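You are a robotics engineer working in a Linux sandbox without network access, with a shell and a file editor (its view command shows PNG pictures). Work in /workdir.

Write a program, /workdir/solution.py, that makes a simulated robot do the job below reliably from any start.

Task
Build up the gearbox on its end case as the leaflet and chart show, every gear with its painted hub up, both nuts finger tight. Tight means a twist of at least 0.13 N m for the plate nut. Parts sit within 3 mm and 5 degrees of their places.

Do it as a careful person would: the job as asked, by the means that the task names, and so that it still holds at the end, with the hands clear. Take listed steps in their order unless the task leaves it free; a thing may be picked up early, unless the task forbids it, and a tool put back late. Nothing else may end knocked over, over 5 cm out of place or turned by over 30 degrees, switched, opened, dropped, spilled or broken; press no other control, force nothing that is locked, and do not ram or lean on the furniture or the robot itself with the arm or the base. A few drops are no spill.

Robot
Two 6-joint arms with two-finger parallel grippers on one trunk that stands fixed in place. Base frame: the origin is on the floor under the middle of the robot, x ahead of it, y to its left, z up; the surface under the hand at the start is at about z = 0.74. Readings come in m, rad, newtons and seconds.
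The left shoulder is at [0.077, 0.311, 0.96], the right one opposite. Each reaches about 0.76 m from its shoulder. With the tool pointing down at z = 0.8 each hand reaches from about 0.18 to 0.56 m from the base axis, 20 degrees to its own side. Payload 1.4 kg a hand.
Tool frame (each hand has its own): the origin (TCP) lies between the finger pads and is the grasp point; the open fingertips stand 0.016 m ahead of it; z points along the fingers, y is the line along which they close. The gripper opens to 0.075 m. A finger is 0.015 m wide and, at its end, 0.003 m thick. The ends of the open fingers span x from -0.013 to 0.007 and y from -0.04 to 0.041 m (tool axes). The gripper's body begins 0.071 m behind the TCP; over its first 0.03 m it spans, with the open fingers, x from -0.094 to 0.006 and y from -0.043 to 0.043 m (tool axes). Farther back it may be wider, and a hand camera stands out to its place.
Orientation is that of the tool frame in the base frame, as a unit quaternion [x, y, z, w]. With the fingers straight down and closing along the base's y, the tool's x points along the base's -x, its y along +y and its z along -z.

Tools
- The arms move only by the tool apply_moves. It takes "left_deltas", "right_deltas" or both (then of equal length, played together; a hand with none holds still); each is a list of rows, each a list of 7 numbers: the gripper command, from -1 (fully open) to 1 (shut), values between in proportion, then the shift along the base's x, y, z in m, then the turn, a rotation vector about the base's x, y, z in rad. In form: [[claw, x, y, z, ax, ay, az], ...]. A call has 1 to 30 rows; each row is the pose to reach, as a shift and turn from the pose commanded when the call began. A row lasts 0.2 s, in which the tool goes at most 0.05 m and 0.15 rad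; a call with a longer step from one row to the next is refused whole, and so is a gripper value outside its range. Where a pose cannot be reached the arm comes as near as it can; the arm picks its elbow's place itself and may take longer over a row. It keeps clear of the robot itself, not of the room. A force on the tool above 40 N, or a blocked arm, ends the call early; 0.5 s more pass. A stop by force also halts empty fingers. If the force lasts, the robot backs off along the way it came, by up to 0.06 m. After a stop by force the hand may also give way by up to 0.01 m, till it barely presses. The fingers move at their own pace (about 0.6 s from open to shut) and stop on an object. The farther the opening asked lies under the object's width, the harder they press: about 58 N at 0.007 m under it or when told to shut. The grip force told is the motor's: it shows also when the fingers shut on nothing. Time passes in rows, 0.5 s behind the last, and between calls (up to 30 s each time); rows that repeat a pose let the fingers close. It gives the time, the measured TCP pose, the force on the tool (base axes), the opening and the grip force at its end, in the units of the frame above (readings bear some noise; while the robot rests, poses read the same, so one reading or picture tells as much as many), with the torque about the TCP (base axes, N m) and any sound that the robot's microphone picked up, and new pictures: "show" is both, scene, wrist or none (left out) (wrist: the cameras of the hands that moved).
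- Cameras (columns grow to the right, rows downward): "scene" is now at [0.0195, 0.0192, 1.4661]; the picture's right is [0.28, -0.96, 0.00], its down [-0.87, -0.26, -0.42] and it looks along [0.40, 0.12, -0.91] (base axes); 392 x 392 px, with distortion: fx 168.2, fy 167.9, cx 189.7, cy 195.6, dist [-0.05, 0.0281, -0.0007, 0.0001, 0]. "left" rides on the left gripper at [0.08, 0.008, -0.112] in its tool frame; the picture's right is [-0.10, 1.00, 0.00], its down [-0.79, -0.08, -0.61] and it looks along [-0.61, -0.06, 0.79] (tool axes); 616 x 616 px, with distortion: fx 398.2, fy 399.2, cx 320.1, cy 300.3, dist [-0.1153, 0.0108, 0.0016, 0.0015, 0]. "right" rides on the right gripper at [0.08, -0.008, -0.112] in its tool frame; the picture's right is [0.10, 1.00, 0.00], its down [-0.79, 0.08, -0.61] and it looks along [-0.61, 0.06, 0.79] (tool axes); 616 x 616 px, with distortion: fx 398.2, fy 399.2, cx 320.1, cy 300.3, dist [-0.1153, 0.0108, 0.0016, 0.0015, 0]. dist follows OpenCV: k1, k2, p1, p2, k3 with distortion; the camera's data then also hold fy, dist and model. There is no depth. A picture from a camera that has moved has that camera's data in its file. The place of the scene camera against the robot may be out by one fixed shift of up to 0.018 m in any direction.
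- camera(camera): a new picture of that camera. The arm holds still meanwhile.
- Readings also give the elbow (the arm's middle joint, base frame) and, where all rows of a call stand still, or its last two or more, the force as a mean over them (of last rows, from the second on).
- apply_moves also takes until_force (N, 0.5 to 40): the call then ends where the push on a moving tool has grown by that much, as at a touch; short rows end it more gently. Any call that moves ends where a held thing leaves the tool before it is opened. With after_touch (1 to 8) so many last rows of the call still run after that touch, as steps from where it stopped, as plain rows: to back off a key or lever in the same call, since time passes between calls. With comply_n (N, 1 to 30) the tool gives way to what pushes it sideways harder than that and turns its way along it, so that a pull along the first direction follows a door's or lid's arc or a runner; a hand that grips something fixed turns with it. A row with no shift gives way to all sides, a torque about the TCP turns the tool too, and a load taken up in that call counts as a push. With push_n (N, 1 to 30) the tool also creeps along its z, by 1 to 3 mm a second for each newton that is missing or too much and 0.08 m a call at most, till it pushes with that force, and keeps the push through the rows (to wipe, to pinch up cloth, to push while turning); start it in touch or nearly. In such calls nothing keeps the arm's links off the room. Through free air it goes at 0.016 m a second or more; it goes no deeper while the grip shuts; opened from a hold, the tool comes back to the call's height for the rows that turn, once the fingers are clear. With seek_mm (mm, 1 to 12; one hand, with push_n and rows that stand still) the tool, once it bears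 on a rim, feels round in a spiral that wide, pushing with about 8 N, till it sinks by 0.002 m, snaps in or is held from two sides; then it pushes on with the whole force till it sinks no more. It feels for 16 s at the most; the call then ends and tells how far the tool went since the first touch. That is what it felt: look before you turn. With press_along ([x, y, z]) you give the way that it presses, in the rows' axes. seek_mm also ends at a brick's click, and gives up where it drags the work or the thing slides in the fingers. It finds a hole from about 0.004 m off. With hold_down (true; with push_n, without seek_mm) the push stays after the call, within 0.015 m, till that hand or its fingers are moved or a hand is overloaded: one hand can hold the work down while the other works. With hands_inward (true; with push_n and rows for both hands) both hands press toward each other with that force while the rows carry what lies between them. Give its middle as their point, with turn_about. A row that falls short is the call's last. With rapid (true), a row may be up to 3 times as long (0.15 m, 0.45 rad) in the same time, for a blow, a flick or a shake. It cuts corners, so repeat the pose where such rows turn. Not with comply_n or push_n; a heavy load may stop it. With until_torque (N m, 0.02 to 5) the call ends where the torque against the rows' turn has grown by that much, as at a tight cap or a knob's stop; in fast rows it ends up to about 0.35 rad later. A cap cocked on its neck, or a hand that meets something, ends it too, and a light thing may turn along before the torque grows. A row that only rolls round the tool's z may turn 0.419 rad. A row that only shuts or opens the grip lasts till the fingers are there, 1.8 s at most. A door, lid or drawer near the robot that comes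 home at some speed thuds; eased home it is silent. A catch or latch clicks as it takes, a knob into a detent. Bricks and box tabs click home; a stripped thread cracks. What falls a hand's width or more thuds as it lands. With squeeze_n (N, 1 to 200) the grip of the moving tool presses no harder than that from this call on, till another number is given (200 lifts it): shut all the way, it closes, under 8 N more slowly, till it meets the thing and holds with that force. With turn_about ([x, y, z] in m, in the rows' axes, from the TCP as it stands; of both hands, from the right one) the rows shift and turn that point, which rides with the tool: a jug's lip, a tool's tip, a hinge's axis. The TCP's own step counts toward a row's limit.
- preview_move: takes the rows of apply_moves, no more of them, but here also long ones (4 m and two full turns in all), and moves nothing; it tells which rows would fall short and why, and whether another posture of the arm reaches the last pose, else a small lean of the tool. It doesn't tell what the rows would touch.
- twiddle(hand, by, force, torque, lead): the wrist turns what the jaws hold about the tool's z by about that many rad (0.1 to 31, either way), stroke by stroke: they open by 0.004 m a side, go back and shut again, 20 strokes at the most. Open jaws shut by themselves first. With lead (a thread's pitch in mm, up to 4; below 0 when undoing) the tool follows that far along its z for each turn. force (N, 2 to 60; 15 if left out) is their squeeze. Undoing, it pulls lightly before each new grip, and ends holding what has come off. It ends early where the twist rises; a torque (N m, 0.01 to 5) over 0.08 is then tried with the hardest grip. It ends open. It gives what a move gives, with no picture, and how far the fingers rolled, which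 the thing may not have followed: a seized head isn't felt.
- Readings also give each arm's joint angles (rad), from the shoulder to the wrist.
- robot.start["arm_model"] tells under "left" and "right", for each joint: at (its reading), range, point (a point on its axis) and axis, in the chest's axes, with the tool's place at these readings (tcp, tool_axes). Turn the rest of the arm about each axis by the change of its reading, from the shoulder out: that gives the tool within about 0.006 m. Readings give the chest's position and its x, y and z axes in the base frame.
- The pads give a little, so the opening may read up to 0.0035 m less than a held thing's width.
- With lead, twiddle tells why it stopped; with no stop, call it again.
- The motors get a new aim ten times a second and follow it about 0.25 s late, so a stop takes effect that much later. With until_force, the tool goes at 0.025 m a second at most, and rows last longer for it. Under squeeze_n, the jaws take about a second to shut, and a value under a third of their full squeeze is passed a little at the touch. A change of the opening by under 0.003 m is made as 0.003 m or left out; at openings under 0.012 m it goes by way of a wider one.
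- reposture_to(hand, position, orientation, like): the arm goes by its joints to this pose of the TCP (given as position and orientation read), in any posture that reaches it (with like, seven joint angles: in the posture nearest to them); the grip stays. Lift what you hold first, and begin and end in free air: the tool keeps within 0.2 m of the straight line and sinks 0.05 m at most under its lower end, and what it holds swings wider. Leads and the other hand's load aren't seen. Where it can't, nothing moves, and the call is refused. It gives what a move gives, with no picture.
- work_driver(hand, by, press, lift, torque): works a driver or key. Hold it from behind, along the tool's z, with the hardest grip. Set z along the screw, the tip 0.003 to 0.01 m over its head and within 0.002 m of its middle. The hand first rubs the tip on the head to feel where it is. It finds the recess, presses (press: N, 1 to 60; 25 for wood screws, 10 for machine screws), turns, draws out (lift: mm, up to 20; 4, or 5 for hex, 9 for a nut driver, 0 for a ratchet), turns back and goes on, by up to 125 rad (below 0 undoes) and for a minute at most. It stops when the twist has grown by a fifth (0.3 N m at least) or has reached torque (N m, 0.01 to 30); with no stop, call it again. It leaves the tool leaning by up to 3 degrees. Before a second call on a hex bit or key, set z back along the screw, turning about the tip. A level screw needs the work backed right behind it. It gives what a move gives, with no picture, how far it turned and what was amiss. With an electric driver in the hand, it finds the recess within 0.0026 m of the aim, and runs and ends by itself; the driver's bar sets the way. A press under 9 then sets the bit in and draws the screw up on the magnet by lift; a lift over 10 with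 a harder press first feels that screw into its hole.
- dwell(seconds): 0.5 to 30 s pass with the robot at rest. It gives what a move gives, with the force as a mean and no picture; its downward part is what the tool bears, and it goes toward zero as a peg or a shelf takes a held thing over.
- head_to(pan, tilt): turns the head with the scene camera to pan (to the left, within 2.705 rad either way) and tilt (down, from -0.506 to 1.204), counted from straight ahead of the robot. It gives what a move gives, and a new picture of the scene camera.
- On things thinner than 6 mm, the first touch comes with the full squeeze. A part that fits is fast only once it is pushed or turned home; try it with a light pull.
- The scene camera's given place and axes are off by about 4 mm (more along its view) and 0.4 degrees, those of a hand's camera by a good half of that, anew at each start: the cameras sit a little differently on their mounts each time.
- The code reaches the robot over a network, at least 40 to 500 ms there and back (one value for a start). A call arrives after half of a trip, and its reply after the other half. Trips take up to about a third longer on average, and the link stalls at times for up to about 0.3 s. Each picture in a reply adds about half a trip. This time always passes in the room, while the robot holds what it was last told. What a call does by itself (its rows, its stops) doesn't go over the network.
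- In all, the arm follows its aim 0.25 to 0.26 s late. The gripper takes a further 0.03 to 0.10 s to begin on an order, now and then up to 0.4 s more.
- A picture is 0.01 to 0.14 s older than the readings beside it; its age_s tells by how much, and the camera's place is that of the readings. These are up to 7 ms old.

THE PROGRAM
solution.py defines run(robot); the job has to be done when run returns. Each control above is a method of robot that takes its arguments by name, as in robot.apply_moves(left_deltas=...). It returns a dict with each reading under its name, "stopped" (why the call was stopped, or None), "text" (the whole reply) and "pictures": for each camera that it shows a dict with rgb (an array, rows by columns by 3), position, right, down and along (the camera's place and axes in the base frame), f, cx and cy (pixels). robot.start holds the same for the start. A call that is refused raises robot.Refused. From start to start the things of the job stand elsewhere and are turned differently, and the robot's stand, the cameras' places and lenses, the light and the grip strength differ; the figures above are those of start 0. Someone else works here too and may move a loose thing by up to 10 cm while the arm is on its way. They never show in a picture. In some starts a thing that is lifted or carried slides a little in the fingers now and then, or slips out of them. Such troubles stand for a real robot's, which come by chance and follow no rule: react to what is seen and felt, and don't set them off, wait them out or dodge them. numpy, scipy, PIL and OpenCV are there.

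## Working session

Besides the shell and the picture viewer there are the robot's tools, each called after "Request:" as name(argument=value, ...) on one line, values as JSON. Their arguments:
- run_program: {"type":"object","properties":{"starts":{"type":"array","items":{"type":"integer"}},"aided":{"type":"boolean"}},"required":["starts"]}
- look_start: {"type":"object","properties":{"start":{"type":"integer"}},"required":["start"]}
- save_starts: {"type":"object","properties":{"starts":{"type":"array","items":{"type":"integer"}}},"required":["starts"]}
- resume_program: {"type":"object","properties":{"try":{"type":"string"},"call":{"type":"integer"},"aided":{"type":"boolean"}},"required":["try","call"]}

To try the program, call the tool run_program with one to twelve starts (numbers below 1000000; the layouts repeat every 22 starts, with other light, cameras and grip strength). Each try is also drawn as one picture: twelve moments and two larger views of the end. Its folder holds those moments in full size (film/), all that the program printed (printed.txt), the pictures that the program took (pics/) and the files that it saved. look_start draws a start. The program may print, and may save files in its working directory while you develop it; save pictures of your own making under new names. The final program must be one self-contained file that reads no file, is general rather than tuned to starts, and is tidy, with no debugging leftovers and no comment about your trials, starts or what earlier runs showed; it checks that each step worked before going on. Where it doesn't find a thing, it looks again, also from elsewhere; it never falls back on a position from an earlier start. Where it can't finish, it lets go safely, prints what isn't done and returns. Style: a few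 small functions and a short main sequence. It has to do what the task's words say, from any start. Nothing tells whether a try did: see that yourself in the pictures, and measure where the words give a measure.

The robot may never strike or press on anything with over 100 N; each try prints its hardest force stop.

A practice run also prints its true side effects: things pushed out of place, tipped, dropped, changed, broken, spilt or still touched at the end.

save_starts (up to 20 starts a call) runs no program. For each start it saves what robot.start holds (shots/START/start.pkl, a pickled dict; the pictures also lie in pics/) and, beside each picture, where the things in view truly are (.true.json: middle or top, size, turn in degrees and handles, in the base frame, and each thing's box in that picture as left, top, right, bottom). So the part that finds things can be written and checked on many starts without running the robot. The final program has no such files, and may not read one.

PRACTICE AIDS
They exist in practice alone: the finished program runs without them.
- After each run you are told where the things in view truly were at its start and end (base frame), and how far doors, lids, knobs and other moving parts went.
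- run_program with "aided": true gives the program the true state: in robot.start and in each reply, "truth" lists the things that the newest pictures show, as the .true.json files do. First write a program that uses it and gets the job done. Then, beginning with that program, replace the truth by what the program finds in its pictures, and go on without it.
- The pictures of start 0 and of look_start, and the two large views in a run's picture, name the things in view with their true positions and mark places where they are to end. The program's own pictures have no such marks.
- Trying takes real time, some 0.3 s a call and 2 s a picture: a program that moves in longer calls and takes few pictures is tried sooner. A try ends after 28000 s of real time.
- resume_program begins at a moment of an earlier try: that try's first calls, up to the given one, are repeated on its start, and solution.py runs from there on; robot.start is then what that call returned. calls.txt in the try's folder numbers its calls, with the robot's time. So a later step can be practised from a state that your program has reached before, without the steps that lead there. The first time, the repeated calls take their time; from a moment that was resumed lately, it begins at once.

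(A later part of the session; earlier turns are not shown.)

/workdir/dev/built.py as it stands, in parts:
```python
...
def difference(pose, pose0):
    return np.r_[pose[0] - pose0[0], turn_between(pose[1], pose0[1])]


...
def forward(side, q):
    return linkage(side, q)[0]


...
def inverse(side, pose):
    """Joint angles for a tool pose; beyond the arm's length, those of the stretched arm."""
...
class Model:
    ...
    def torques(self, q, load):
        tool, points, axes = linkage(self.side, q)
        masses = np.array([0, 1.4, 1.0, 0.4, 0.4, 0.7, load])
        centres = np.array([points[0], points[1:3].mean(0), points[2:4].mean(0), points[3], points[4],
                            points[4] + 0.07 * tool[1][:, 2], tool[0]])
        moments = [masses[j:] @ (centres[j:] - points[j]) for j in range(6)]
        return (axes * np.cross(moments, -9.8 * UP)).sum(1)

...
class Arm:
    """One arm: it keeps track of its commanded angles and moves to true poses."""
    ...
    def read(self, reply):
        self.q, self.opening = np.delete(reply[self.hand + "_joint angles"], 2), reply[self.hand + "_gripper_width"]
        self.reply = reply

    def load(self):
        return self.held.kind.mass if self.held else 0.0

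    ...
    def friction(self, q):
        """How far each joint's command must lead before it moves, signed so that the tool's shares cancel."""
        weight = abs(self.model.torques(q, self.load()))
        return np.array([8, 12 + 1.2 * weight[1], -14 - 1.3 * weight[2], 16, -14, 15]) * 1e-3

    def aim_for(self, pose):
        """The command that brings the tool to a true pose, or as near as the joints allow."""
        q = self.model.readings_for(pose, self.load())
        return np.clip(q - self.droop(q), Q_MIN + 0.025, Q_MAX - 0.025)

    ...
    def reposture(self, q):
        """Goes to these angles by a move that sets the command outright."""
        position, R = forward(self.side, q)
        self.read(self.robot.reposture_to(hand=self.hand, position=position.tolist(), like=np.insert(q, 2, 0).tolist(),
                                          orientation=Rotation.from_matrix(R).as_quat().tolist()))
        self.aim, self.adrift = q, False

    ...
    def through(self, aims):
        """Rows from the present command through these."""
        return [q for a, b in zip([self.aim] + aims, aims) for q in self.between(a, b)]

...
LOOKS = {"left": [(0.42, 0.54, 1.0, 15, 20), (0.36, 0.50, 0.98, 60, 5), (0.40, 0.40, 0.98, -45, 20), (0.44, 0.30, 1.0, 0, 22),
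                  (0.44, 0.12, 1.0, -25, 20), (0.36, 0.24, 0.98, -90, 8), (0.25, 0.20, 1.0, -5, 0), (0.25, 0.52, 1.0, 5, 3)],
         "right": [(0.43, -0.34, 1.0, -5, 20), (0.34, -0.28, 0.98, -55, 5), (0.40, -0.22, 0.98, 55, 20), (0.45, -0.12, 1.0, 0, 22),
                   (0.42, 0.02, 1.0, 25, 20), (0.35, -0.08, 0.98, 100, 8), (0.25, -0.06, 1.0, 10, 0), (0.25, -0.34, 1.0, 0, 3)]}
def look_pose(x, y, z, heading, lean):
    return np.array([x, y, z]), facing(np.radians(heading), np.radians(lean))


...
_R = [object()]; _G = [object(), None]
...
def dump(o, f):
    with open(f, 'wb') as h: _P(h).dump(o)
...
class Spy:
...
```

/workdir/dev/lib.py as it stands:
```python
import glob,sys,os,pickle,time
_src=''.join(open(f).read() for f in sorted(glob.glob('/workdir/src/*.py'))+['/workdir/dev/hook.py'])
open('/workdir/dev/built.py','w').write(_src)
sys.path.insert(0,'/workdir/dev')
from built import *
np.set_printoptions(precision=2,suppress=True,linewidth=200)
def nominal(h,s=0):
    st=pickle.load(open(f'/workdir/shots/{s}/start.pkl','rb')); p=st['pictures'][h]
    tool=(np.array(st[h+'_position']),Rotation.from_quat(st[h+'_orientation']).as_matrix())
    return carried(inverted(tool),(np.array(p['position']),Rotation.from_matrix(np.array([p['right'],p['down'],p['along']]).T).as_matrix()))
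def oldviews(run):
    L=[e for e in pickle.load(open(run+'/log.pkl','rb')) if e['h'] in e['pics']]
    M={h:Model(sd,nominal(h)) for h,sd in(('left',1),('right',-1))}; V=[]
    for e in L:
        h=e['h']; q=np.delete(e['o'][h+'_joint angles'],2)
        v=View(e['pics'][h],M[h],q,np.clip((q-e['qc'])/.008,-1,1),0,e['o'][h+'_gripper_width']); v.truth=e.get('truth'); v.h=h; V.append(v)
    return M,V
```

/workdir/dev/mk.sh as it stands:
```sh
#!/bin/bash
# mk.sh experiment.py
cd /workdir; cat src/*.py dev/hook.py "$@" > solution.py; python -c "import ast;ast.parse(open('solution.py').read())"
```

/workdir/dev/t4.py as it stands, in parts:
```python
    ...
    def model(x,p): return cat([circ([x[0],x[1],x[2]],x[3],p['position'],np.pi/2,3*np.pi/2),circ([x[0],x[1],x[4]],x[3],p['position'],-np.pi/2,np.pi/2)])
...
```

View /workdir/pics/m.png

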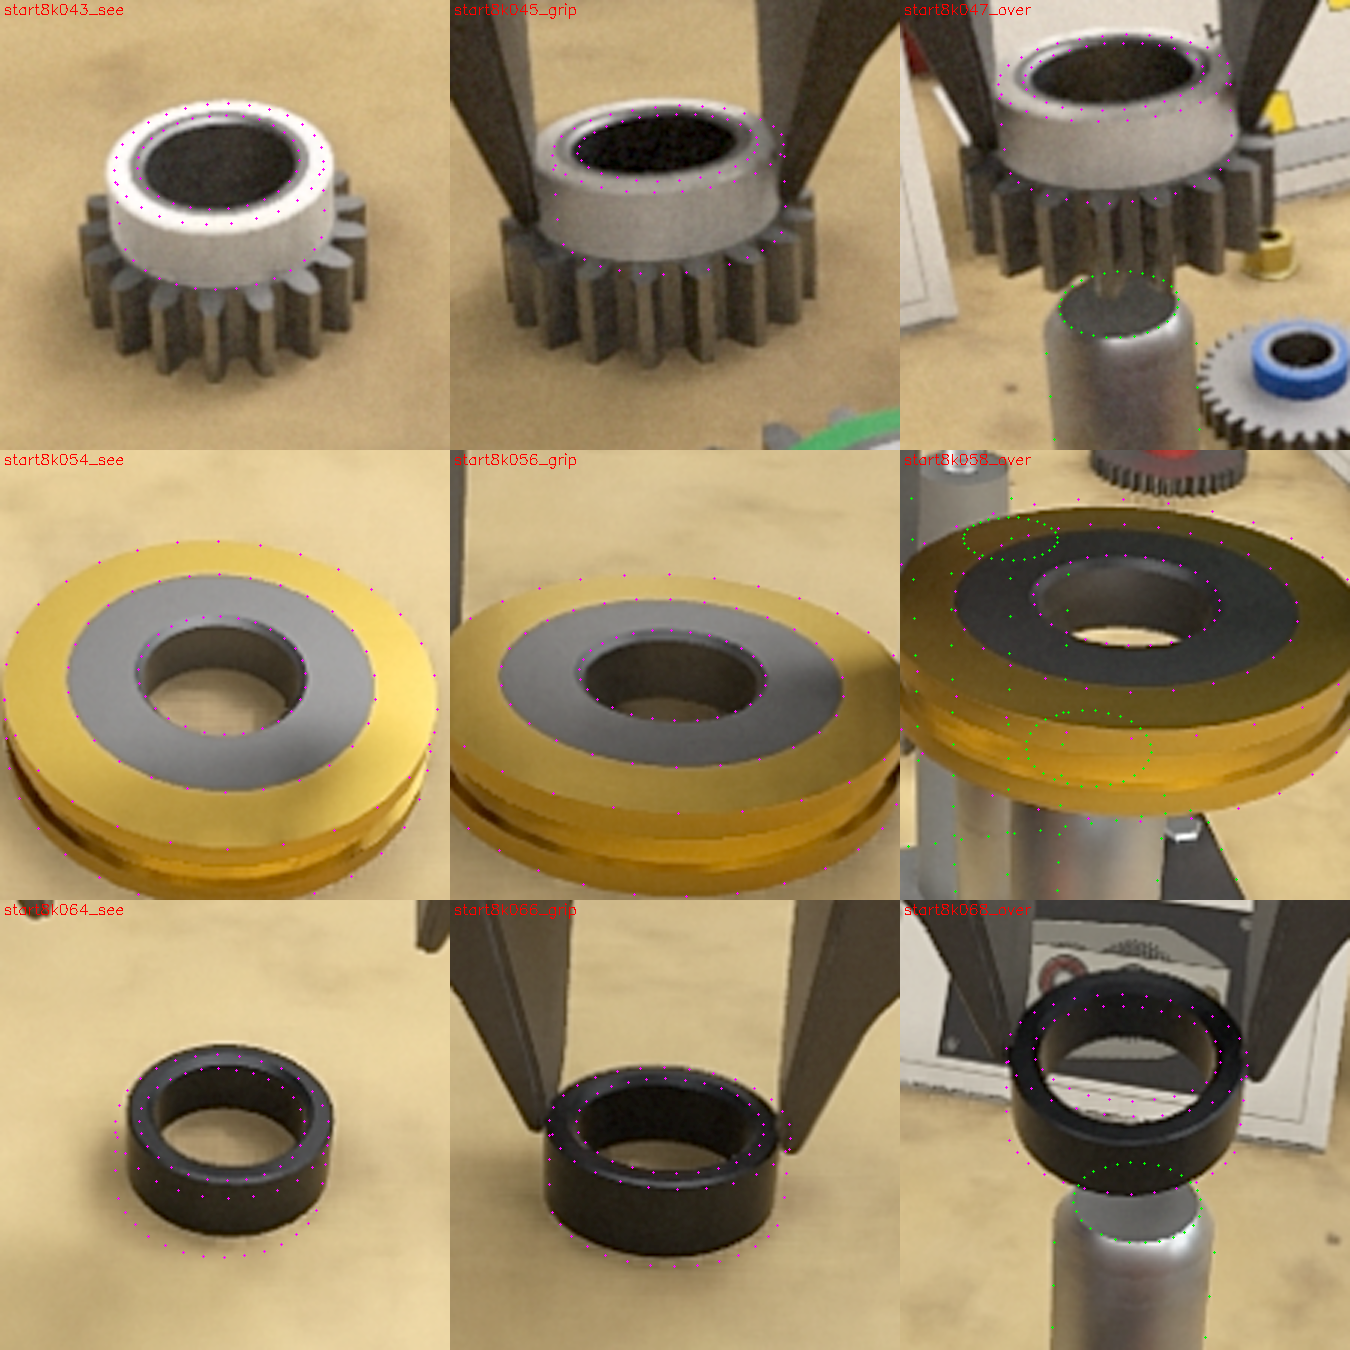

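```bash
cd /workdir && cat dev/e3.py; for r in 006 007; do echo == $r; tail -n 32 runs/${r}_start0/solution.py | head -40; cut -c1-130 runs/${r}_start0/printed.txt | head -50; done
```

```text
def qrows(A,Q,tag='',show='none'):
    rows=[]
    for q in Q:
        p,R=fk(A.side,q); rows.append([A.g,*(p-A.p),*Rot.from_matrix(R@A.R.T).as_rotvec()])
    o=A.r.apply_moves(**{A.h+'_deltas':np.array(rows).tolist()},show=show)
    A.p,A.R=p,R; return A.log(o,tag)
D=np.array([6,22,-17,16,12,12])*1e-3
def run(robot):
    L=Arm(robot,'left'); R=Arm(robot,'right')
    R.sync([0.32,-0.06,0.82],ori(0,0)); R.go(R.p)
    L.sync([0.32,0.3,1.0],ori(-45,25)); L.go([0.30,0.06,0.98],ori(-90,35)); L.pic('side')
    R.g=1; R.go(R.p,hold=4); L.pic('side shut'); R.pic('shut')
    R.g=0.25; R.go(R.p,ori(45,0),hold=4); L.pic('45')
    R.go(R.p,ori(90,0),hold=4); L.pic('front 28'); R.pic('28')
    R.g=-1; R.go(R.p,hold=4); L.pic('front open'); R.pic('open')
    R.go(R.p,ori(-30,0)); L.pic('-30')
    R.go([0.27,-0.2,1.0],ori(0,0))
    L.go([0.36,0.3,1.0],ori(-45,25))
    for p,Rr in (([0.41,0.23,0.95],ori(0,0)),([0.5,0.4,0.82],ori(10,25))):
        L.sync(p,Rr); q=ik(1,L.p,L.R)
        L.log(robot.dwell(seconds=3),'dwell')
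        for k in range(2):
            qrows(L,[q+D*(-1)**(i//2)*1.6*(1-i/28) for i in range(28)]+[q,q],'dither2')
            qrows(L,[q+D*2]*3,'up')
            qrows(L,[q+D*(-1)**(i)*2.2*(1-i/28) for i in range(28)]+[q,q],'dither1')
            qrows(L,[q-D*2]*3,'down')
        for k in list(range(-8,12))+list(range(10,-14,-1)):
            qrows(L,[q+D*k/5]*2,f'step{k}')
    save()
== 006
    pickle.dump(LOG,open('log.pkl','wb'))
np.set_printoptions(precision=4,suppress=True,linewidth=200)
def qrows(A,Q,tag='',show='none'):
    rows=[]
    for q in Q:
        p,R=fk(A.side,q); rows.append([A.g,*(p-A.p),*Rot.from_matrix(R@A.R.T).as_rotvec()])
    o=A.r.apply_moves(**{A.h+'_deltas':np.array(rows).tolist()},show=show)
    A.p,A.R=p,R; return A.log(o,tag)
D=np.array([6,22,17,16,12,12])*1e-3
def run(robot):
    L=Arm(robot,'left'); R=Arm(robot,'right')
    R.sync([0.36,-0.08,0.92],ori(0,0))
    L.sync([0.36,0.3,1.02],ori(-45,25)); L.go([0.36,0.10,1.02],ori(-90,45),'wrist','side')
    R.g=1; R.go(R.p,hold=4); L.pic('side shut'); R.pic('shut')
    R.g=0.25; R.go(R.p,ori(90,0),hold=4); L.pic('front 28'); R.pic('28')
    R.g=-1; R.go(R.p,hold=4); L.pic('front open'); R.pic('open')
    R.go([0.40,-0.04,0.97],ori(0,0)); L.pic('side near')
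    R.go([0.30,-0.04,0.97],ori(0,0)); L.pic('side near')
    R.go([0.36,-0.05,1.0],ori(90,40)); L.pic('below')
    R.go([0.27,-0.2,1.0],ori(0,0))
    L.go([0.36,0.3,1.0],ori(-45,25))
    for p,Rr in (([0.41,0.23,0.95],ori(0,0)),([0.5,0.4,0.82],ori(10,25))):
        L.sync(p,Rr); q=ik(1,L.p,L.R)
        L.log(robot.dwell(seconds=3),'dwell')
        for k in range(2):
            qrows(L,[q+D*(-1)**(i//2)*1.6*(1-i/28) for i in range(28)]+[q,q],'dither2')
            qrows(L,[q+D*2]*3,'up')
            qrows(L,[q+D*(-1)**(i)*2.5*(1-i/28) for i in range(28)]+[q,q],'dither1')
            qrows(L,[q-D*2]*3,'down')
        for k in list(range(-8,12))+list(range(10,-14,-1)):
            qrows(L,[q+D*k/5]*2,f'step{k}')
    save()
0  right t 1.1 cmd [ 0.36 -0.08  0.92] err mm [-13.2  -7.6  -2.8] dq [ 2. -8. 32. 31.  3. 23.] F [-2.5, -1.6, -2.4] T [0.01, 0.12,
1  left t 2.3 cmd [0.36 0.3  1.02] err mm [-7.3  6.7 -1. ] dq [ -9.  14. -18.  44.  35.  32.] F [1.9, -0.8, 1.4] T [0.08, 0.06, -0
2 side left t 4.8 cmd [0.36 0.1  1.02] err mm [-5.4  7.7 -4.1] dq [ -8. -19.  27.   9.  18.   6.] F [-2.7, 1.3, -1.9] T [0.04, 0.0
3  right t 7.0 cmd [ 0.36 -0.08  0.92] err mm [-4.8 -3.8 -1.1] dq [ 0. -8. 18.  6.  3.  9.] F [-2.6, -1.0, -1.2] T [-0.02, -0.02, 
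4 side shut left t 7.8 cmd [0.36 0.1  1.02] err mm [-5.4  7.5 -4.1] dq [ -8. -17.  27.   9.  16.   2.] F [-3.1, -0.2, -1.7] T [0.0
5 shut right t 8.8 cmd [ 0.36 -0.08  0.92] err mm [-4.8 -3.8 -1.1] dq [ 0. -8. 18.  6.  3.  9.] F [-1.8, -0.6, -0.3] T [0.0, 0.02,
6  right t 13.0 cmd [ 0.36 -0.08  0.92] err mm [ 1.  -3.1 -6. ] dq [ -6.  27. -12.  11.   3.   8.] F [3.3, 1.6, 0.5] T [-0.03, 0.0
7 front 28 left t 13.9 cmd [0.36 0.1  1.02] err mm [-5.4  7.4 -4.1] dq [ -8. -17.  27.   9.  16.   2.] F [-2.4, 0.6, -0.5] T [0.04
8 28 right t 14.8 cmd [ 0.36 -0.08  0.92] err mm [ 1.  -3.1 -6. ] dq [ -6.  27. -12.  11.   3.   8.] F [3.3, 2.0, 0.7] T [-0.03, 0
9  right t 17.1 cmd [ 0.36 -0.08  0.92] err mm [ 1.1 -2.9 -6.1] dq [-6. 20. -2.  1.  3.  8.] F [2.8, 2.6, 0.9] T [-0.02, 0.01, -0.
10 front open left t 17.9 cmd [0.36 0.1  1.02] err mm [-5.4  7.4 -4.1] dq [ -8. -17.  27.   9.  16.   2.] F [-2.9, 1.3, -2.6] T [0
11 open right t 18.9 cmd [ 0.36 -0.08  0.92] err mm [ 1.1 -2.9 -6.1] dq [-6. 20. -2.  1.  3.  8.] F [3.8, 2.2, 0.6] T [-0.07, -0.0
12  right t 21.9 cmd [ 0.4  -0.04  0.97] err mm [-12.1 -11.2  -8.1] dq [  30. -138.  278. -163.    3. -359.] F [-5.7, -2.6, -2.1] 
13 side near left t 22.9 cmd [0.36 0.1  1.02] err mm [-5.4  7.4 -4. ] dq [ -8. -17.  27.   9.  16.   2.] F [-3.4, 0.7, -1.9] T [0.
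14  right t 24.7 cmd [ 0.3  -0.04  0.97] err mm [ -9.2 -11.1 -17.1] dq [  32.  -14.   88.  -65.    2. -343.] F [2.5, 1.5, 0.3] T [
15 side near left t 25.6 cmd [0.36 0.1  1.02] err mm [-5.3  7.4 -4.1] dq [ -8. -17.  27.   9.  16.   2.] F [-3.3, -0.1, -1.3] T [0
16  right t 29.6 cmd [ 0.36 -0.05  1.  ] err mm [ -6.8  -8.2 -13.7] dq [  10.  -99.  176.  -92.    9. -340.] F [1.1, 1.4, 0.5] T [
17 below left t 30.4 cmd [0.36 0.1  1.02] err mm [-5.3  7.4 -4.1] dq [ -8. -17.  27.   9.  16.   2.] F [-3.8, 0.5, -1.0] T [0.05, 
18  right t 34.2 cmd [ 0.27 -0.2   1.  ] err mm [-13.1  -7.8 -14.3] dq [  47.  -56.  108.  -63.  -11. -333.] F [-1.2, -0.4, -1.6] 
19  left t 36.7 cmd [0.36 0.3  1.  ] err mm [ 5.3 -2.   1.2] dq [  2.  12. -13.  -8. -14. -10.] F [1.4, -0.1, 1.0] T [-0.01, -0.04
20  left t 37.9 cmd [0.41 0.23 0.95] err mm [ 1.  -2.1 -2.9] dq [ -3. -16.  31. -38. -46. -99.] F [-3.8, -0.3, -2.3] T [-0.02, 0.0
21 dwell left t 41.6 cmd [0.41 0.23 0.95] err mm [-1.7 -1.3  1.6] dq [ -1. -14.  13.  -7. -14.  -8.] F [-3.5, 0.4, -1.0] T [-0.05,
Traceback (most recent call last):
  File "solution.py", line 87, in run
    qrows(L,[q+D*(-1)**(i//2)*1.6*(1-i/28) for i in range(28)]+[q,q],'dither2')
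    ~~~~~^^^^^^^^^^^^^^^^^^^^^^^^^^^^^^^^^^^^^^^^^^^^^^^^^^^^^^^^^^^^^^^^^^^^^^
  File "solution.py", line 68, in qrows
    o=A.r.apply_moves(**{A.h+'_deltas':np.array(rows).tolist()},show=show)
Refused: row 3 steps farther than a row can; nothing moved
== 007
def save():
    pickle.dump(LOG,open('log.pkl','wb'))
np.set_printoptions(precision=4,suppress=True,linewidth=200)
def qrows(A,Q,tag='',show='none'):
    rows=[]
    for q in Q:
        p,R=fk(A.side,q); rows.append([A.g,*(p-A.p),*Rot.from_matrix(R@A.R.T).as_rotvec()])
    o=A.r.apply_moves(**{A.h+'_deltas':np.array(rows).tolist()},show=show)
    A.p,A.R=p,R; return A.log(o,tag)
D=np.array([6,22,-17,16,12,12])*1e-3
def run(robot):
    L=Arm(robot,'left'); R=Arm(robot,'right')
    R.sync([0.32,-0.06,0.82],ori(0,0)); R.go(R.p)
    L.sync([0.32,0.3,1.0],ori(-45,25)); L.go([0.30,0.06,0.98],ori(-90,35)); L.pic('side')
    R.g=1; R.go(R.p,hold=4); L.pic('side shut'); R.pic('shut')
    R.g=0.25; R.go(R.p,ori(45,0),hold=4); L.pic('45')
    R.go(R.p,ori(90,0),hold=4); L.pic('front 28'); R.pic('28')
    R.g=-1; R.go(R.p,hold=4); L.pic('front open'); R.pic('open')
    R.go(R.p,ori(-30,0)); L.pic('-30')
    R.go([0.27,-0.2,1.0],ori(0,0))
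    L.go([0.36,0.3,1.0],ori(-45,25))
    for p,Rr in (([0.41,0.23,0.95],ori(0,0)),([0.5,0.4,0.82],ori(10,25))):
        L.sync(p,Rr); q=ik(1,L.p,L.R)
        L.log(robot.dwell(seconds=3),'dwell')
        for k in range(2):
            qrows(L,[q+D*(-1)**(i//2)*1.6*(1-i/28) for i in range(28)]+[q,q],'dither2')
            qrows(L,[q+D*2]*3,'up')
            qrows(L,[q+D*(-1)**(i)*2.2*(1-i/28) for i in range(28)]+[q,q],'dither1')
            qrows(L,[q-D*2]*3,'down')
        for k in list(range(-8,12))+list(range(10,-14,-1)):
            qrows(L,[q+D*k/5]*2,f'step{k}')
    save()
0  right t 1.1 cmd [ 0.32 -0.06  0.82] err mm [-14.5  -9.6   5. ] dq [ 6. -3. -4. 80.  2.  7.] F [0.3, 0.9, 0.5] T [-0.02, 0.03, -
1  right t 2.4 cmd [ 0.32 -0.06  0.82] err mm [-1.5  0.7  1.8] dq [ 6. -3. -4. 10.  3.  7.] F [0.5, -0.5, 0.6] T [-0.03, 0.04, 0.0
2  left t 3.6 cmd [0.32 0.3  1.  ] err mm [-10.3   6.7   0.2] dq [ -8.  10. -18.  56.  43.  40.] F [1.3, 0.7, 2.2] T [0.04, 0.07, 
3  left t 6.1 cmd [0.3  0.06 0.98] err mm [-4.5  5.8 -3.8] dq [  3. -11.  20.   8.  19.  18.] F [-2.3, 3.1, -1.4] T [0.05, 0.01, 0
4 side left t 7.0 cmd [0.3  0.06 0.98] err mm [-4.5  5.8 -3.8] dq [  3. -11.  20.   8.  19.  18.] F [-2.1, 2.2, -1.8] T [0.04, 0.0
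5  right t 9.2 cmd [ 0.32 -0.06  0.82] err mm [-1.4  0.8  1.8] dq [ 6. -3. -4. 10.  3.  7.] F [-0.2, -0.5, -0.1] T [0.0, 0.04, -0.
6 side shut left t 10.1 cmd [0.3  0.06 0.98] err mm [-4.5  5.8 -3.8] dq [  3. -11.  20.   8.  19.  18.] F [-2.3, 1.9, -1.0] T [0.0
7 shut right t 11.0 cmd [ 0.32 -0.06  0.82] err mm [-1.4  0.8  1.8] dq [ 6. -3. -4. 10.  3.  7.] F [-0.6, 0.3, 0.1] T [0.0, 0.01, 
8  right t 13.2 cmd [ 0.32 -0.06  0.82] err mm [ 0.9 -2.2  3.8] dq [-33. -24.  22. -10.   2. 221.] F [-2.1, -2.2, 0.6] T [-0.01, -
9 45 left t 14.1 cmd [0.3  0.06 0.98] err mm [-4.5  5.8 -3.8] dq [  3. -11.  20.   8.  19.  18.] F [-2.2, 1.5, -1.2] T [0.06, 0.03
10  right t 15.1 cmd [ 0.32 -0.06  0.82] err mm [ 1.1 -2.5  3.8] dq [-112.   19.  -50.   18.    2.  917.] F [-1.9, -3.0, 1.2] T [0
11 front 28 left t 16.0 cmd [0.3  0.06 0.98] err mm [-4.5  5.8 -3.8] dq [  3. -11.  20.   8.  19.  18.] F [-2.5, 0.8, -1.3] T [0.0
12 28 right t 17.0 cmd [ 0.32 -0.06  0.82] err mm [ 1.1 -2.5  3.8] dq [-112.   19.  -50.   18.    2.  917.] F [-2.9, -2.0, 0.8] T 
13  right t 19.0 cmd [ 0.32 -0.06  0.82] err mm [ 1.7 -2.3  3.9] dq [-112.   21.  -55.   22.    2.  916.] F [-1.6, -1.9, 0.3] T [-
14 front open left t 19.9 cmd [0.3  0.06 0.98] err mm [-4.5  5.8 -3.8] dq [  3. -11.  20.   8.  19.  18.] F [-1.9, 2.0, -1.4] T [0
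15 open right t 20.9 cmd [ 0.32 -0.06  0.82] err mm [ 1.7 -2.3  3.9] dq [-112.   21.  -55.   22.    2.  916.] F [-1.6, -1.7, -0.1]
16  right t 25.1 cmd [ 0.32 -0.06  0.82] err mm [-1.1 -2.7 -5.4] dq [ -1. -98. 178. -55.   2. 873.] F [2.1, 0.7, -0.4] T [-0.01, 0
17 -30 left t 25.9 cmd [0.3  0.06 0.98] err mm [-4.5  5.8 -3.7] dq [  3. -11.  20.   8.  19.  18.] F [-1.9, 1.0, -0.5] T [0.08, 0.
18  right t 28.4 cmd [ 0.27 -0.2   1.  ] err mm [ 2.1 -1.7 -5.8] dq [-111.  -82.  101.   -2.    5.  801.] F [-1.4, 0.2, -0.9] T [-
19  left t 30.8 cmd [0.36 0.3  1.  ] err mm [-0.6 -2.6 -0.9] dq [  2.  -9.  15. -15. -10.   6.] F [-3.4, -0.2, -2.5] T [-0.04, -0.
20  left t 32.1 cmd [0.41 0.23 0.95] err mm [ 0.7 -1.7 -3. ] dq [  -5.  -19.   36.  -42.  -46. -103.] F [-3.4, -0.4, -2.0] T [0.05
21 dwell left t 35.8 cmd [0.41 0.23 0.95] err mm [-2.2 -0.8  1.2] dq [ -1. -17.  20. -12. -11.  -8.] F [-3.1, 0.7, -2.0] T [-0.01,
22 dither2 left t 42.5 cmd [0.41 0.23 0.95] err mm [-1.8  0.1 -2.1] dq [ 0.  2.  6. -0.  0. -1.] F [-1.1, 0.8, -1.1] T [-0.01, 0.0
23 up left t 43.8 cmd [0.4098 0.2287 0.9435] err mm [-1.   1.3  2.4] dq [ -8. -19.  18. -11. -12. -13.] F [-3.8, 1.3, -0.8] T [-0.
24 dither1 left t 50.5 cmd [0.41 0.23 0.95] err mm [-0.8  1.3 -4.8] dq [-1. 12.  1.  2.  7.  4.] F [-0.6, -1.1, -1.4] T [0.02, 0.0
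25 down left t 51.8 cmd [0.41   0.2314 0.9565] err mm [ 0.1 -0.9 -5. ] dq [  5.  28. -19.  16.  10.   9.] F [4.4, -0.6, 0.8] T [0.
26 dither2 left t 58.5 cmd [0.41 0.23 0.95] err mm [-1.2  0.2 -2.2] dq [ 0.  4.  4. -0.  2. -1.] F [0.2, 0.6, 0.0] T [-0.03, 0.04,
27 up left t 59.8 cmd [0.4098 0.2287 0.9435] err mm [-0.9  1.6  1.8] dq [ -6. -16.  14.  -9.  -8. -12.] F [-3.6, 1.9, -1.8] T [-0.
28 dither1 left t 66.5 cmd [0.41 0.23 0.95] err mm [-0.7  0.1 -4.5] dq [ 2. 16. -4.  5.  7.  2.] F [0.3, 0.0, -0.1] T [-0.01, 0.0,
29 down left t 67.8 cmd [0.41   0.2314 0.9565] err mm [-0.5  0.9 -4.3] dq [ 4. 16. -5.  6. 13.  3.] F [3.8, 0.1, 0.8] T [0.03, -0.
30 step-8 left t 68.9 cmd [0.41   0.2311 0.9552] err mm [-0.5  1.  -3. ] dq [2. 7. 2. 1. 8. 0.] F [1.9, 0.1, -0.1] T [0.06, 0.06, 
31 step-7 left t 70.0 cmd [0.41   0.2309 0.9546] err mm [-0.7  1.1 -2.5] dq [ 2.  3.  4. -2.  6. -2.] F [0.1, 0.7, -0.3] T [-0.03,
32 step-6 left t 71.0 cmd [0.41   0.2308 0.9539] err mm [-0.7  1.2 -1.8] dq [ 0. -1.  7. -5.  4. -4.] F [-0.9, 0.1, -1.0] T [0.01,
33 step-5 left t 72.1 cmd [0.41   0.2307 0.9533] err mm [-0.7  0.6 -1.1] dq [ 1. -4. 10. -6.  3. -5.] F [-0.1, 0.6, 0.9] T [-0.02,
34 step-4 left t 73.2 cmd [0.41   0.2305 0.9526] err mm [-0.7  0.8 -0.4] dq [-0. -8. 14. -9.  1. -7.] F [-0.9, 1.8, -1.0] T [0.0, 
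35 step-3 left t 74.3 cmd [0.41   0.2304 0.952 ] err mm [-2.3  0.4  0.3] dq [  1. -13.  17.  -7.  -2.  -7.] F [-2.9, 0.2, -2.0] T 
36 step-2 left t 75.4 cmd [0.41   0.2303 0.9513] err mm [-2.3  0.6  1. ] dq [ -2. -17.  19. -10.  -4.  -7.] F [-4.0, 0.5, -0.8] T 
37 step-1 left t 76.5 cmd [0.41   0.2301 0.9507] err mm [-1.8  0.5  2.1] dq [ -4. -19.  17. -11.  -6.  -9.] F [-4.5, 0.4, -0.4] T 
38 step0 left t 77.6 cmd [0.41 0.23 0.95] err mm [-1.8  0.3  2.8] dq [ -3. -24.  22. -14.  -9. -10.] F [-3.5, 0.8, -1.0] T [-0.01,
39 step1 left t 78.7 cmd [0.41   0.2299 0.9493] err mm [-1.7  0.1  2.8] dq [ -4. -25.  24. -17.  -9.  -7.] F [-3.2, 1.0, -1.6] T [
40 step2 left t 79.8 cmd [0.41   0.2297 0.9487] err mm [-1.1  0.4  1.1] dq [ -5. -14.  15. -12. -14. -10.] F [-4.3, 0.9, -1.8] T [
41 step3 left t 81.0 cmd [0.41   0.2296 0.948 ] err mm [-1.2  0.8  2.1] dq [ -6. -20.  19. -13. -11.  -7.] F [-2.6, 0.8, -0.8] T [
42 step4 left t 82.1 cmd [0.41   0.2295 0.9474] err mm [-1.6  1.1  2.4] dq [ -8. -22.  22. -13. -13. -10.] F [-3.7, 0.5, -0.9] T [
43 step5 left t 83.2 cmd [0.4099 0.2293 0.9467] err mm [-1.8  1.4  2.3] dq [ -9. -22.  23. -14. -14. -12.] F [-2.9, 1.1, -1.5] T [
44 step6 left t 84.2 cmd [0.4099 0.2292 0.9461] err mm [-2.   1.9  2.3] dq [ -7. -19.  20.  -8.  -7.  -5.] F [-2.4, 1.7, -1.4] T [
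45 step7 left t 85.3 cmd [0.4099 0.2291 0.9454] err mm [-2.1  1.6  3.1] dq [ -8. -24.  22. -12. -10.  -6.] F [-3.7, 1.8, -1.7] T [
46 step8 left t 86.4 cmd [0.4099 0.2289 0.9448] err mm [-1.1  1.4  1.7] dq [ -7. -17.  19. -12. -10.  -8.] F [-3.7, 1.5, -1.1] T [
47 step9 left t 87.5 cmd [0.4099 0.2288 0.9441] err mm [-1.5  1.8  1.9] dq [ -9. -18.  20. -11. -12. -10.] F [-3.2, 1.2, -0.6] T [
48 step10 left t 88.6 cmd [0.4098 0.2287 0.9435] err mm [-1.3  1.4  2.4] dq [ -8. -23.  21. -14. -14. -12.] F [-3.4, 1.4, -0.5] T 
49 step11 left t 89.7 cmd [0.4098 0.2286 0.9428] err mm [-1.5  1.4  3.1] dq [ -9. -27.  25. -17. -16. -14.] F [-2.7, 0.2, -0.3] T 
```

```bash
cd /workdir && cat > dev/e7.py <<'E'
def pattern(name):
    sq=lambda a,b,n:[x*(-1)**k for k,x in enumerate(np.linspace(a,b,n)) for _ in (0,1)]+[0]
    tri=lambda a,b,n:[y*(-1)**k for k,x in enumerate(np.linspace(a,b,n)) for y in (x,0)]
    one=lambda a,b,n:[x*(-1)**k for k,x in enumerate(np.linspace(a,b,n))]+[0]
    return {'A':sq(1.35,.65,8),'B':sq(2,.6,14),'C':sq(1.7,.6,8),'D':tri(2.6,1,14),'E':tri(2.2,1.2,8),'F':one(3.2,1.2,20),'G':one(2.4,2.0,12)}[name]
def run(robot):
    robot=_R[0]=Spy(robot); rng=np.random.default_rng(1)
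    arms=[Arm(robot,h) for h in('left','right')]
    for a in arms: a.reposture(a.aim_for(look_pose(*LOOKS[a.hand][-1])))
    def both(seqs):
        n=max(map(len,seqs)); k={}
        for a,s in zip(arms,seqs):
            s=list(s)+[s[-1]]*(n-len(s)); o=forward(a.side,a.aim)
            k[a.hand+'_deltas']=np.array([[-1,*difference(forward(a.side,q),o)] for q in s]).tolist(); a.aim=s[-1]
        r=robot.apply_moves(**k)
        for a in arms: a.read(r)
    out=[]
    for pi,(x,z,yaw,lean) in enumerate([(.32,.84,-20,15),(.5,.96,-20,25),(.62,.83,0,40)]):
        Q=[inverse(a.side,look_pose(x,y,z,yaw*a.side,lean)) for a,y in zip(arms,(.5,-.3))]
        both([a.through([q]) for a,q in zip(arms,Q)])
        for rep in range(3):
            for name in 'ABCDEFG':
                d=rng.choice([-1,1],6)*.03
                both([[q+d,q+d,q,q] for q in Q])
                both([[q+a.friction(q)*s for s in pattern(name)] for a,q in zip(arms,Q)])
                for a,q in zip(arms,Q): out.append((name,pi,a.side,q,a.q-q,d,a.model.torques(q,0)))
    pickle.dump(out,open('out.pkl','wb'))
E
dev/mk.sh dev/e7.py
```

```text
(no output)
```

Request:
run_program(starts=[1,8])

```text
start 1: the program crashed; ended at 37 s after 15 calls; force stops 0; side effects: none; picture: runs/012_start1/film.png
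truly, at the start (base frame, m): forty tooth gear middle [0.624, 0.552, 0.75], turned -16.0 degrees; twenty-three tooth gear middle [0.475, 0.555, 0.75], turned 100.0 degrees; spacer sleeve middle [0.714, -0.192, 0.745], turned 141.0 degrees; synchro hub middle [0.494, -0.241, 0.745], turned 75.0 degrees; twenty-three tooth gear middle [0.369, 0.268, 0.75], turned 17.0 degrees; thirty-five tooth gear middle [0.373, 0.4, 0.75], turned 39.0 degrees; spacer sleeve middle [0.376, -0.207, 0.745], turned -38.0 degrees; spacer sleeve middle [0.569, -0.254, 0.745], turned -171.0 degrees; twenty-seven tooth gear middle [0.387, 0.526, 0.75], turned -144.0 degrees; thirty-one tooth gear middle [0.479, 0.413, 0.75], turned 104.0 degrees; spacer sleeve middle [0.594, -0.148, 0.745], turned 4.0 degrees; synchro hub middle [0.424, -0.426, 0.745], turned 41.0 degrees; thirty-one tooth gear middle [0.592, 0.335, 0.75], turned 85.0 degrees; twenty-seven tooth gear middle [0.5, 0.327, 0.75], turned 175.0 degrees; sealed bearing middle [0.358, -0.088, 0.746], turned 63.0 degrees; bearing plate middle [0.537, -0.067, 0.745], turned 10.0 degrees
truly, at the end (base frame, m): eighteen tooth gear middle [0.58, 0.442, 0.75], turned -43.0 degrees; forty tooth gear middle [0.624, 0.552, 0.75], turned -16.0 degrees; twenty-three tooth gear middle [0.475, 0.555, 0.75], turned 100.0 degrees; spacer sleeve middle [0.714, -0.192, 0.745], turned 141.0 degrees; synchro hub middle [0.494, -0.241, 0.745], turned 75.0 degrees; twenty-three tooth gear middle [0.369, 0.268, 0.75], turned 17.0 degrees; thirty-five tooth gear middle [0.373, 0.4, 0.75], turned 39.0 degrees; spacer sleeve middle [0.376, -0.207, 0.745], turned -38.0 degrees; spacer sleeve middle [0.569, -0.254, 0.745], turned -171.0 degrees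; twenty-seven tooth gear middle [0.387, 0.526, 0.75], turned -144.0 degrees; thirty-one tooth gear middle [0.479, 0.413, 0.75], turned 104.0 degrees; spacer sleeve middle [0.594, -0.148, 0.745], turned 4.0 degrees; synchro hub middle [0.424, -0.426, 0.745], turned 41.0 degrees; thirty-one tooth gear middle [0.592, 0.335, 0.75], turned 85.0 degrees; twenty-seven tooth gear middle [0.5, 0.327, 0.75], turned 175.0 degrees; sealed bearing middle [0.358, -0.088, 0.746], turned 63.0 degrees
Traceback (most recent call last):
  File "solution.py", line 1248, in run
    both([[q+a.friction(q)*s for s in pattern(name)] for a,q in zip(arms,Q)])
    ~~~~^^^^^^^^^^^^^^^^^^^^^^^^^^^^^^^^^^^^^^^^^^^^^^^^^^^^^^^^^^^^^^^^^^^^^
  File "solution.py", line 1238, in both
    r=robot.apply_moves(**k)
  File "solution.py", line 1212, in call
    o = getattr(s.r, name)(**k); s.n += 1; s.t = o.get('t', s.t)
Refused: row 2 steps farther than a row can; nothing moved

start 8: the program crashed; ended at 37 s after 15 calls; force stops 0; side effects: none; picture: runs/012_start8/film.png
truly, at the start (base frame, m): eighteen tooth gear middle [0.582, 0.22, 0.75], turned 62.0 degrees; forty tooth gear middle [0.644, 0.413, 0.75], turned -104.0 degrees; twenty-three tooth gear middle [0.524, 0.423, 0.75], turned -44.0 degrees; spacer sleeve middle [0.449, -0.456, 0.745], turned -121.0 degrees; synchro hub middle [0.569, -0.42, 0.745], turned -167.0 degrees; twenty-three tooth gear middle [0.355, 0.176, 0.75], turned 33.0 degrees; thirty-five tooth gear middle [0.397, 0.303, 0.75], turned 107.0 degrees; spacer sleeve middle [0.405, -0.315, 0.745], turned -75.0 degrees; spacer sleeve middle [0.717, -0.224, 0.745], turned 3.0 degrees; twenty-seven tooth gear middle [0.421, 0.426, 0.75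], turned 104.0 degrees; thirty-one tooth gear middle [0.583, 0.311, 0.75], turned -4.0 degrees; spacer sleeve middle [0.482, -0.321, 0.745], turned -50.0 degrees; synchro hub middle [0.368, -0.011, 0.745], turned -100.0 degrees; thirty-one tooth gear middle [0.653, -0.072, 0.75], turned -87.0 degrees; twenty-seven tooth gear middle [0.507, 0.215, 0.75], turned 23.0 degrees; sealed bearing middle [0.344, -0.251, 0.746], turned 25.0 degrees
truly, at the end (base frame, m): eighteen tooth gear middle [0.582, 0.22, 0.75], turned 62.0 degrees; forty tooth gear middle [0.644, 0.413, 0.75], turned -104.0 degrees; twenty-three tooth gear middle [0.524, 0.423, 0.75], turned -44.0 degrees; spacer sleeve middle [0.449, -0.456, 0.745], turned -121.0 degrees; synchro hub middle [0.569, -0.42, 0.745], turned -167.0 degrees; twenty-three tooth gear middle [0.355, 0.176, 0.75], turned 33.0 degrees; thirty-five tooth gear middle [0.397, 0.303, 0.75], turned 107.0 degrees; spacer sleeve middle [0.405, -0.315, 0.745], turned -75.0 degrees; spacer sleeve middle [0.717, -0.224, 0.745], turned 3.0 degrees; twenty-seven tooth gear middle [0.421, 0.426, 0.75], turned 104.0 degrees; thirty-one tooth gear middle [0.583, 0.311, 0.75], turned -4.0 degrees; spacer sleeve middle [0.482, -0.321, 0.745], turned -50.0 degrees; synchro hub middle [0.368, -0.011, 0.745], turned -100.0 degrees; thirty-one tooth gear middle [0.653, -0.072, 0.75], turned -87.0 degrees; twenty-seven tooth gear middle [0.507, 0.215, 0.75], turned 23.0 degrees; sealed bearing middle [0.344, -0.251, 0.746], turned 25.0 degrees
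Traceback (most recent call last):
  File "solution.py", line 1248, in run
    both([[q+a.friction(q)*s for s in pattern(name)] for a,q in zip(arms,Q)])
    ~~~~^^^^^^^^^^^^^^^^^^^^^^^^^^^^^^^^^^^^^^^^^^^^^^^^^^^^^^^^^^^^^^^^^^^^^
  File "solution.py", line 1238, in both
    r=robot.apply_moves(**k)
  File "solution.py", line 1212, in call
    o = getattr(s.r, name)(**k); s.n += 1; s.t = o.get('t', s.t)
Refused: row 2 steps farther than a row can; nothing moved
```

```bash
cd /workdir; cat > dev/t18.py <<'E'
import sys; sys.path.insert(0,'/workdir/dev')
from lib import *
np.set_printoptions(precision=1,suppress=True,linewidth=200)
O=[(r,)+o for r in sys.argv[1:] for o in pickle.load(open(r+'/out.pkl','rb'))]
for name in sorted({o[1] for o in O}):
    S=[o for o in O if o[1]==name]; E=np.array([o[5] for o in S])*1e3
    G={}
    for o in S: G.setdefault((o[0],o[2],o[3]),[]).append(o)
    W=np.vstack([np.array([o[5] for o in g])-np.mean([o[5] for o in g],0) for g in G.values()])*1e3*1.22
    C=np.array([difference(forward(o[3],o[4]+o[5]-E.mean(0)/1e3),forward(o[3],o[4]))[:3] for o in S])*1e3
    print(name,'mean',E.mean(0),'sd',E.std(0),'within',W.std(0),'tcp',C.std(0),'max',abs(C).max(0))
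E
python dev/t18.py runs/012_start{1,8}
```

```text
Traceback (most recent call last):
  File "/workdir/dev/t18.py", line 4, in <module>
    O=[(r,)+o for r in sys.argv[1:] for o in pickle.load(open(r+'/out.pkl','rb'))]
                                                         ~~~~^^^^^^^^^^^^^^^^^^^
FileNotFoundError: [Errno 2] No such file or directory: 'runs/012_start1/out.pkl'
```

```bash
cd /workdir && sed -i "s/'F':one(3.2,1.2,20),'G':one(2.4,2.0,12)/'F':one(2.4,1.2,20),'G':one(2.2,2.0,12)/" dev/e7.py && python - <<'E'
s=open('/workdir/dev/e7.py').read()
s=s.replace("        r=robot.apply_moves(**k)\n","        try: r=robot.apply_moves(**k)\n        except robot.Refused: a0,a1=old; arms[0].aim,arms[1].aim=a0,a1; return\n").replace("n=max(map(len,seqs)); k={}","n=max(map(len,seqs)); k={}; old=[a.aim for a in arms]")
s=s.replace("        for a in arms: a.read(r)\n","        for a in arms: a.read(r)\n        return True\n").replace("                both([[q+a.friction(q)*s for s in pattern(name)] for a,q in zip(arms,Q)])\n","                if not both([[q+a.friction(q)*s for s in pattern(name)] for a,q in zip(arms,Q)]): continue\n")
open('/workdir/dev/e7.py','w').write(s)
E
dev/mk.sh dev/e7.py
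```

```text
(no output)
```

Request:
run_program(starts=[1,8])

```text
start 1: the program ran to its end; ended at 361 s after 131 calls; force stops 0; side effects: none; picture: runs/013_start1/film.png
truly, at the start (base frame, m): forty tooth gear middle [0.624, 0.552, 0.75], turned -16.0 degrees; twenty-three tooth gear middle [0.475, 0.555, 0.75], turned 100.0 degrees; spacer sleeve middle [0.714, -0.192, 0.745], turned 141.0 degrees; synchro hub middle [0.494, -0.241, 0.745], turned 75.0 degrees; twenty-three tooth gear middle [0.369, 0.268, 0.75], turned 17.0 degrees; thirty-five tooth gear middle [0.373, 0.4, 0.75], turned 39.0 degrees; spacer sleeve middle [0.376, -0.207, 0.745], turned -38.0 degrees; spacer sleeve middle [0.569, -0.254, 0.745], turned -171.0 degrees; twenty-seven tooth gear middle [0.387, 0.526, 0.75], turned -144.0 degrees; thirty-one tooth gear middle [0.479, 0.413, 0.75], turned 104.0 degrees; spacer sleeve middle [0.594, -0.148, 0.745], turned 4.0 degrees; synchro hub middle [0.424, -0.426, 0.745], turned 41.0 degrees; thirty-one tooth gear middle [0.592, 0.335, 0.75], turned 85.0 degrees; twenty-seven tooth gear middle [0.5, 0.327, 0.75], turned 175.0 degrees; sealed bearing middle [0.358, -0.088, 0.746], turned 63.0 degrees; bearing plate middle [0.537, -0.067, 0.745], turned 10.0 degrees
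truly, at the end (base frame, m): eighteen tooth gear middle [0.58, 0.442, 0.75], turned -43.0 degrees; forty tooth gear middle [0.624, 0.552, 0.75], turned -16.0 degrees; twenty-three tooth gear middle [0.475, 0.555, 0.75], turned 100.0 degrees; spacer sleeve middle [0.714, -0.192, 0.745], turned 141.0 degrees; synchro hub middle [0.494, -0.241, 0.745], turned 75.0 degrees; twenty-three tooth gear middle [0.369, 0.268, 0.75], turned 17.0 degrees; thirty-five tooth gear middle [0.373, 0.4, 0.75], turned 39.0 degrees; spacer sleeve middle [0.376, -0.207, 0.745], turned -38.0 degrees; spacer sleeve middle [0.569, -0.254, 0.745], turned -171.0 degrees; twenty-seven tooth gear middle [0.387, 0.526, 0.75], turned -144.0 degrees; thirty-one tooth gear middle [0.479, 0.413, 0.75], turned 104.0 degrees; spacer sleeve middle [0.594, -0.148, 0.745], turned 4.0 degrees; synchro hub middle [0.424, -0.426, 0.745], turned 41.0 degrees; thirty-one tooth gear middle [0.592, 0.335, 0.75], turned 85.0 degrees; twenty-seven tooth gear middle [0.5, 0.327, 0.75], turned 175.0 degrees; sealed bearing middle [0.358, -0.088, 0.746], turned 63.0 degrees

start 8: the program ran to its end; ended at 362 s after 131 calls; force stops 0; side effects: none; picture: runs/013_start8/film.png
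truly, at the start (base frame, m): eighteen tooth gear middle [0.582, 0.22, 0.75], turned 62.0 degrees; forty tooth gear middle [0.644, 0.413, 0.75], turned -104.0 degrees; twenty-three tooth gear middle [0.524, 0.423, 0.75], turned -44.0 degrees; spacer sleeve middle [0.449, -0.456, 0.745], turned -121.0 degrees; synchro hub middle [0.569, -0.42, 0.745], turned -167.0 degrees; twenty-three tooth gear middle [0.355, 0.176, 0.75], turned 33.0 degrees; thirty-five tooth gear middle [0.397, 0.303, 0.75], turned 107.0 degrees; spacer sleeve middle [0.405, -0.315, 0.745], turned -75.0 degrees; spacer sleeve middle [0.717, -0.224, 0.745], turned 3.0 degrees; twenty-seven tooth gear middle [0.421, 0.426, 0.75], turned 104.0 degrees; thirty-one tooth gear middle [0.583, 0.311, 0.75], turned -4.0 degrees; spacer sleeve middle [0.482, -0.321, 0.745], turned -50.0 degrees; synchro hub middle [0.368, -0.011, 0.745], turned -100.0 degrees; thirty-one tooth gear middle [0.653, -0.072, 0.75], turned -87.0 degrees; twenty-seven tooth gear middle [0.507, 0.215, 0.75], turned 23.0 degrees; sealed bearing middle [0.344, -0.251, 0.746], turned 25.0 degrees
truly, at the end (base frame, m): eighteen tooth gear middle [0.582, 0.22, 0.75], turned 62.0 degrees; forty tooth gear middle [0.644, 0.413, 0.75], turned -104.0 degrees; twenty-three tooth gear middle [0.524, 0.423, 0.75], turned -44.0 degrees; spacer sleeve middle [0.449, -0.456, 0.745], turned -121.0 degrees; synchro hub middle [0.569, -0.42, 0.745], turned -167.0 degrees; twenty-three tooth gear middle [0.355, 0.176, 0.75], turned 33.0 degrees; thirty-five tooth gear middle [0.397, 0.303, 0.75], turned 107.0 degrees; spacer sleeve middle [0.405, -0.315, 0.745], turned -75.0 degrees; spacer sleeve middle [0.717, -0.224, 0.745], turned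 3.0 degrees; twenty-seven tooth gear middle [0.421, 0.426, 0.75], turned 104.0 degrees; thirty-one tooth gear middle [0.583, 0.311, 0.75], turned -4.0 degrees; synchro hub middle [0.368, -0.011, 0.745], turned -100.0 degrees; thirty-one tooth gear middle [0.653, -0.072, 0.75], turned -87.0 degrees; twenty-seven tooth gear middle [0.507, 0.215, 0.75], turned 23.0 degrees; sealed bearing middle [0.344, -0.251, 0.746], turned 25.0 degrees; sealed bearing middle [0.669, -0.363, 0.746], turned -6.0 degrees
```

```bash
cd /workdir; python dev/t18.py runs/013_start{1,8}
```

```text
A mean [0.4 2.1 6.1 0.1 1.6 0.8] sd [1.6 3.3 6.7 3.9 1.3 2. ] within [1.7 3.3 5.6 3.5 1.3 2.1] tcp [1.2 0.9 2. ] max [3.6 1.9 5.2]
B mean [0.2 3.3 2.9 1.3 1.6 0.1] sd [1.7 4.7 4.3 3.7 1.7 2.6] within [1.8 4.2 4.2 3.9 1.6 2.6] tcp [0.9 0.7 2.4] max [2.8 1.9 6.6]
C mean [ 0.   4.4  3.6  1.5  1.1 -0.2] sd [1.9 3.5 5.5 4.  1.4 2.3] within [2.1 3.6 5.1 4.3 1.2 2.3] tcp [1.2 0.9 2. ] max [3.2 2.2 6.7]
D mean [-0.   2.9  3.3  0.   1.4  0.9] sd [1.3 2.8 5.3 3.5 1.4 1.5] within [1.3 3.  6.  4.1 1.3 1.3] tcp [0.7 0.6 1.7] max [2.1 1.6 4.7]
E mean [ 0.3  3.5  3.9 -0.1  1.7  0.6] sd [1.7 3.  6.4 3.8 1.  1.7] within [1.8 3.  6.3 3.9 0.9 1.6] tcp [0.9 0.9 1.8] max [1.9 2.2 4. ]
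F mean [ 0.9  5.5  5.1 -1.   1.4  1.5] sd [2.2 2.6 6.6 3.7 1.1 1.6] within [2.1 2.5 4.4 3.2 1.  1.6] tcp [1.  0.9 1.3] max [2.3 1.9 3.2]
G mean [ 1.5  2.3  9.4 -3.1  3.3  0.3] sd [2.1 3.2 9.3 4.7 1.2 2.1] within [2.5 2.9 7.3 4.4 1.1 2.3] tcp [1.4 0.9 2. ] max [2.8 1.9 4.8]
```

```bash
cd /workdir && sed -n '/^30 /,/^36 /p' runs/011_start8/log.txt | cut -c1-160; r=runs/011_start8; q=runs/011_start0; ls $q | tr '\n' ' '; python dev/ov.py 4 75 3 $r/k0{20_see,22_grip,30_see,32_grip}.pkl $q/k0{30_see,32_grip,34_over,38_after}.pkl
```

```text
30 116.5 apply_moves {'left_deltas': 19, 'show': 'wrist'} None []
#    hover [  3.5   0.3   7.6   0.1 -14.5   0.1] bias [ 0.  -5.4 -9.2  3.1 -1.6  1.1]
#    loc 74 [ 0.3  0.7 -1.4 -0.7  2.5 -0.1]
#    see 0.65 [-0.2 -0.1] edge 0.45 [-0.1  0.  -0. ]
31 121.5 apply_moves {'left_deltas': 21, 'show': 'none'} None []
32 123.0 apply_moves {'left_deltas': 4, 'show': 'wrist'} None []
#    down [-1.9  1.5  1.   0.6 -2.9 -1.8] width 29.0
33 125.8 apply_moves {'left_deltas': 23, 'show': 'none'} stopped in row 7 (left hand): the held thing left the tool; the commanded pose is now the measured one 
34 132.4 apply_moves {'left_deltas': 30, 'show': 'none'} None []
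35 139.0 apply_moves {'left_deltas': 30, 'show': 'none'} None []
36 142.3 apply_moves {'left_deltas': 13, 'show': 'wrist'} None []
calls.txt film film.png k018_state.pkl k020_see.pkl k022_grip.pkl k024_over.pkl k028_after.pkl k028_state.pkl k030_see.pkl k032_grip.pkl k034_over.pkl k038_after.pkl k038_state.pkl k040_see.pkl k042_grip.pkl k044_over.pkl k048_after.pkl k048_state.pkl k050_see.pkl k052_grip.pkl k052_state.pkl log.txt map.pkl pics printed.txt solution.py 
```

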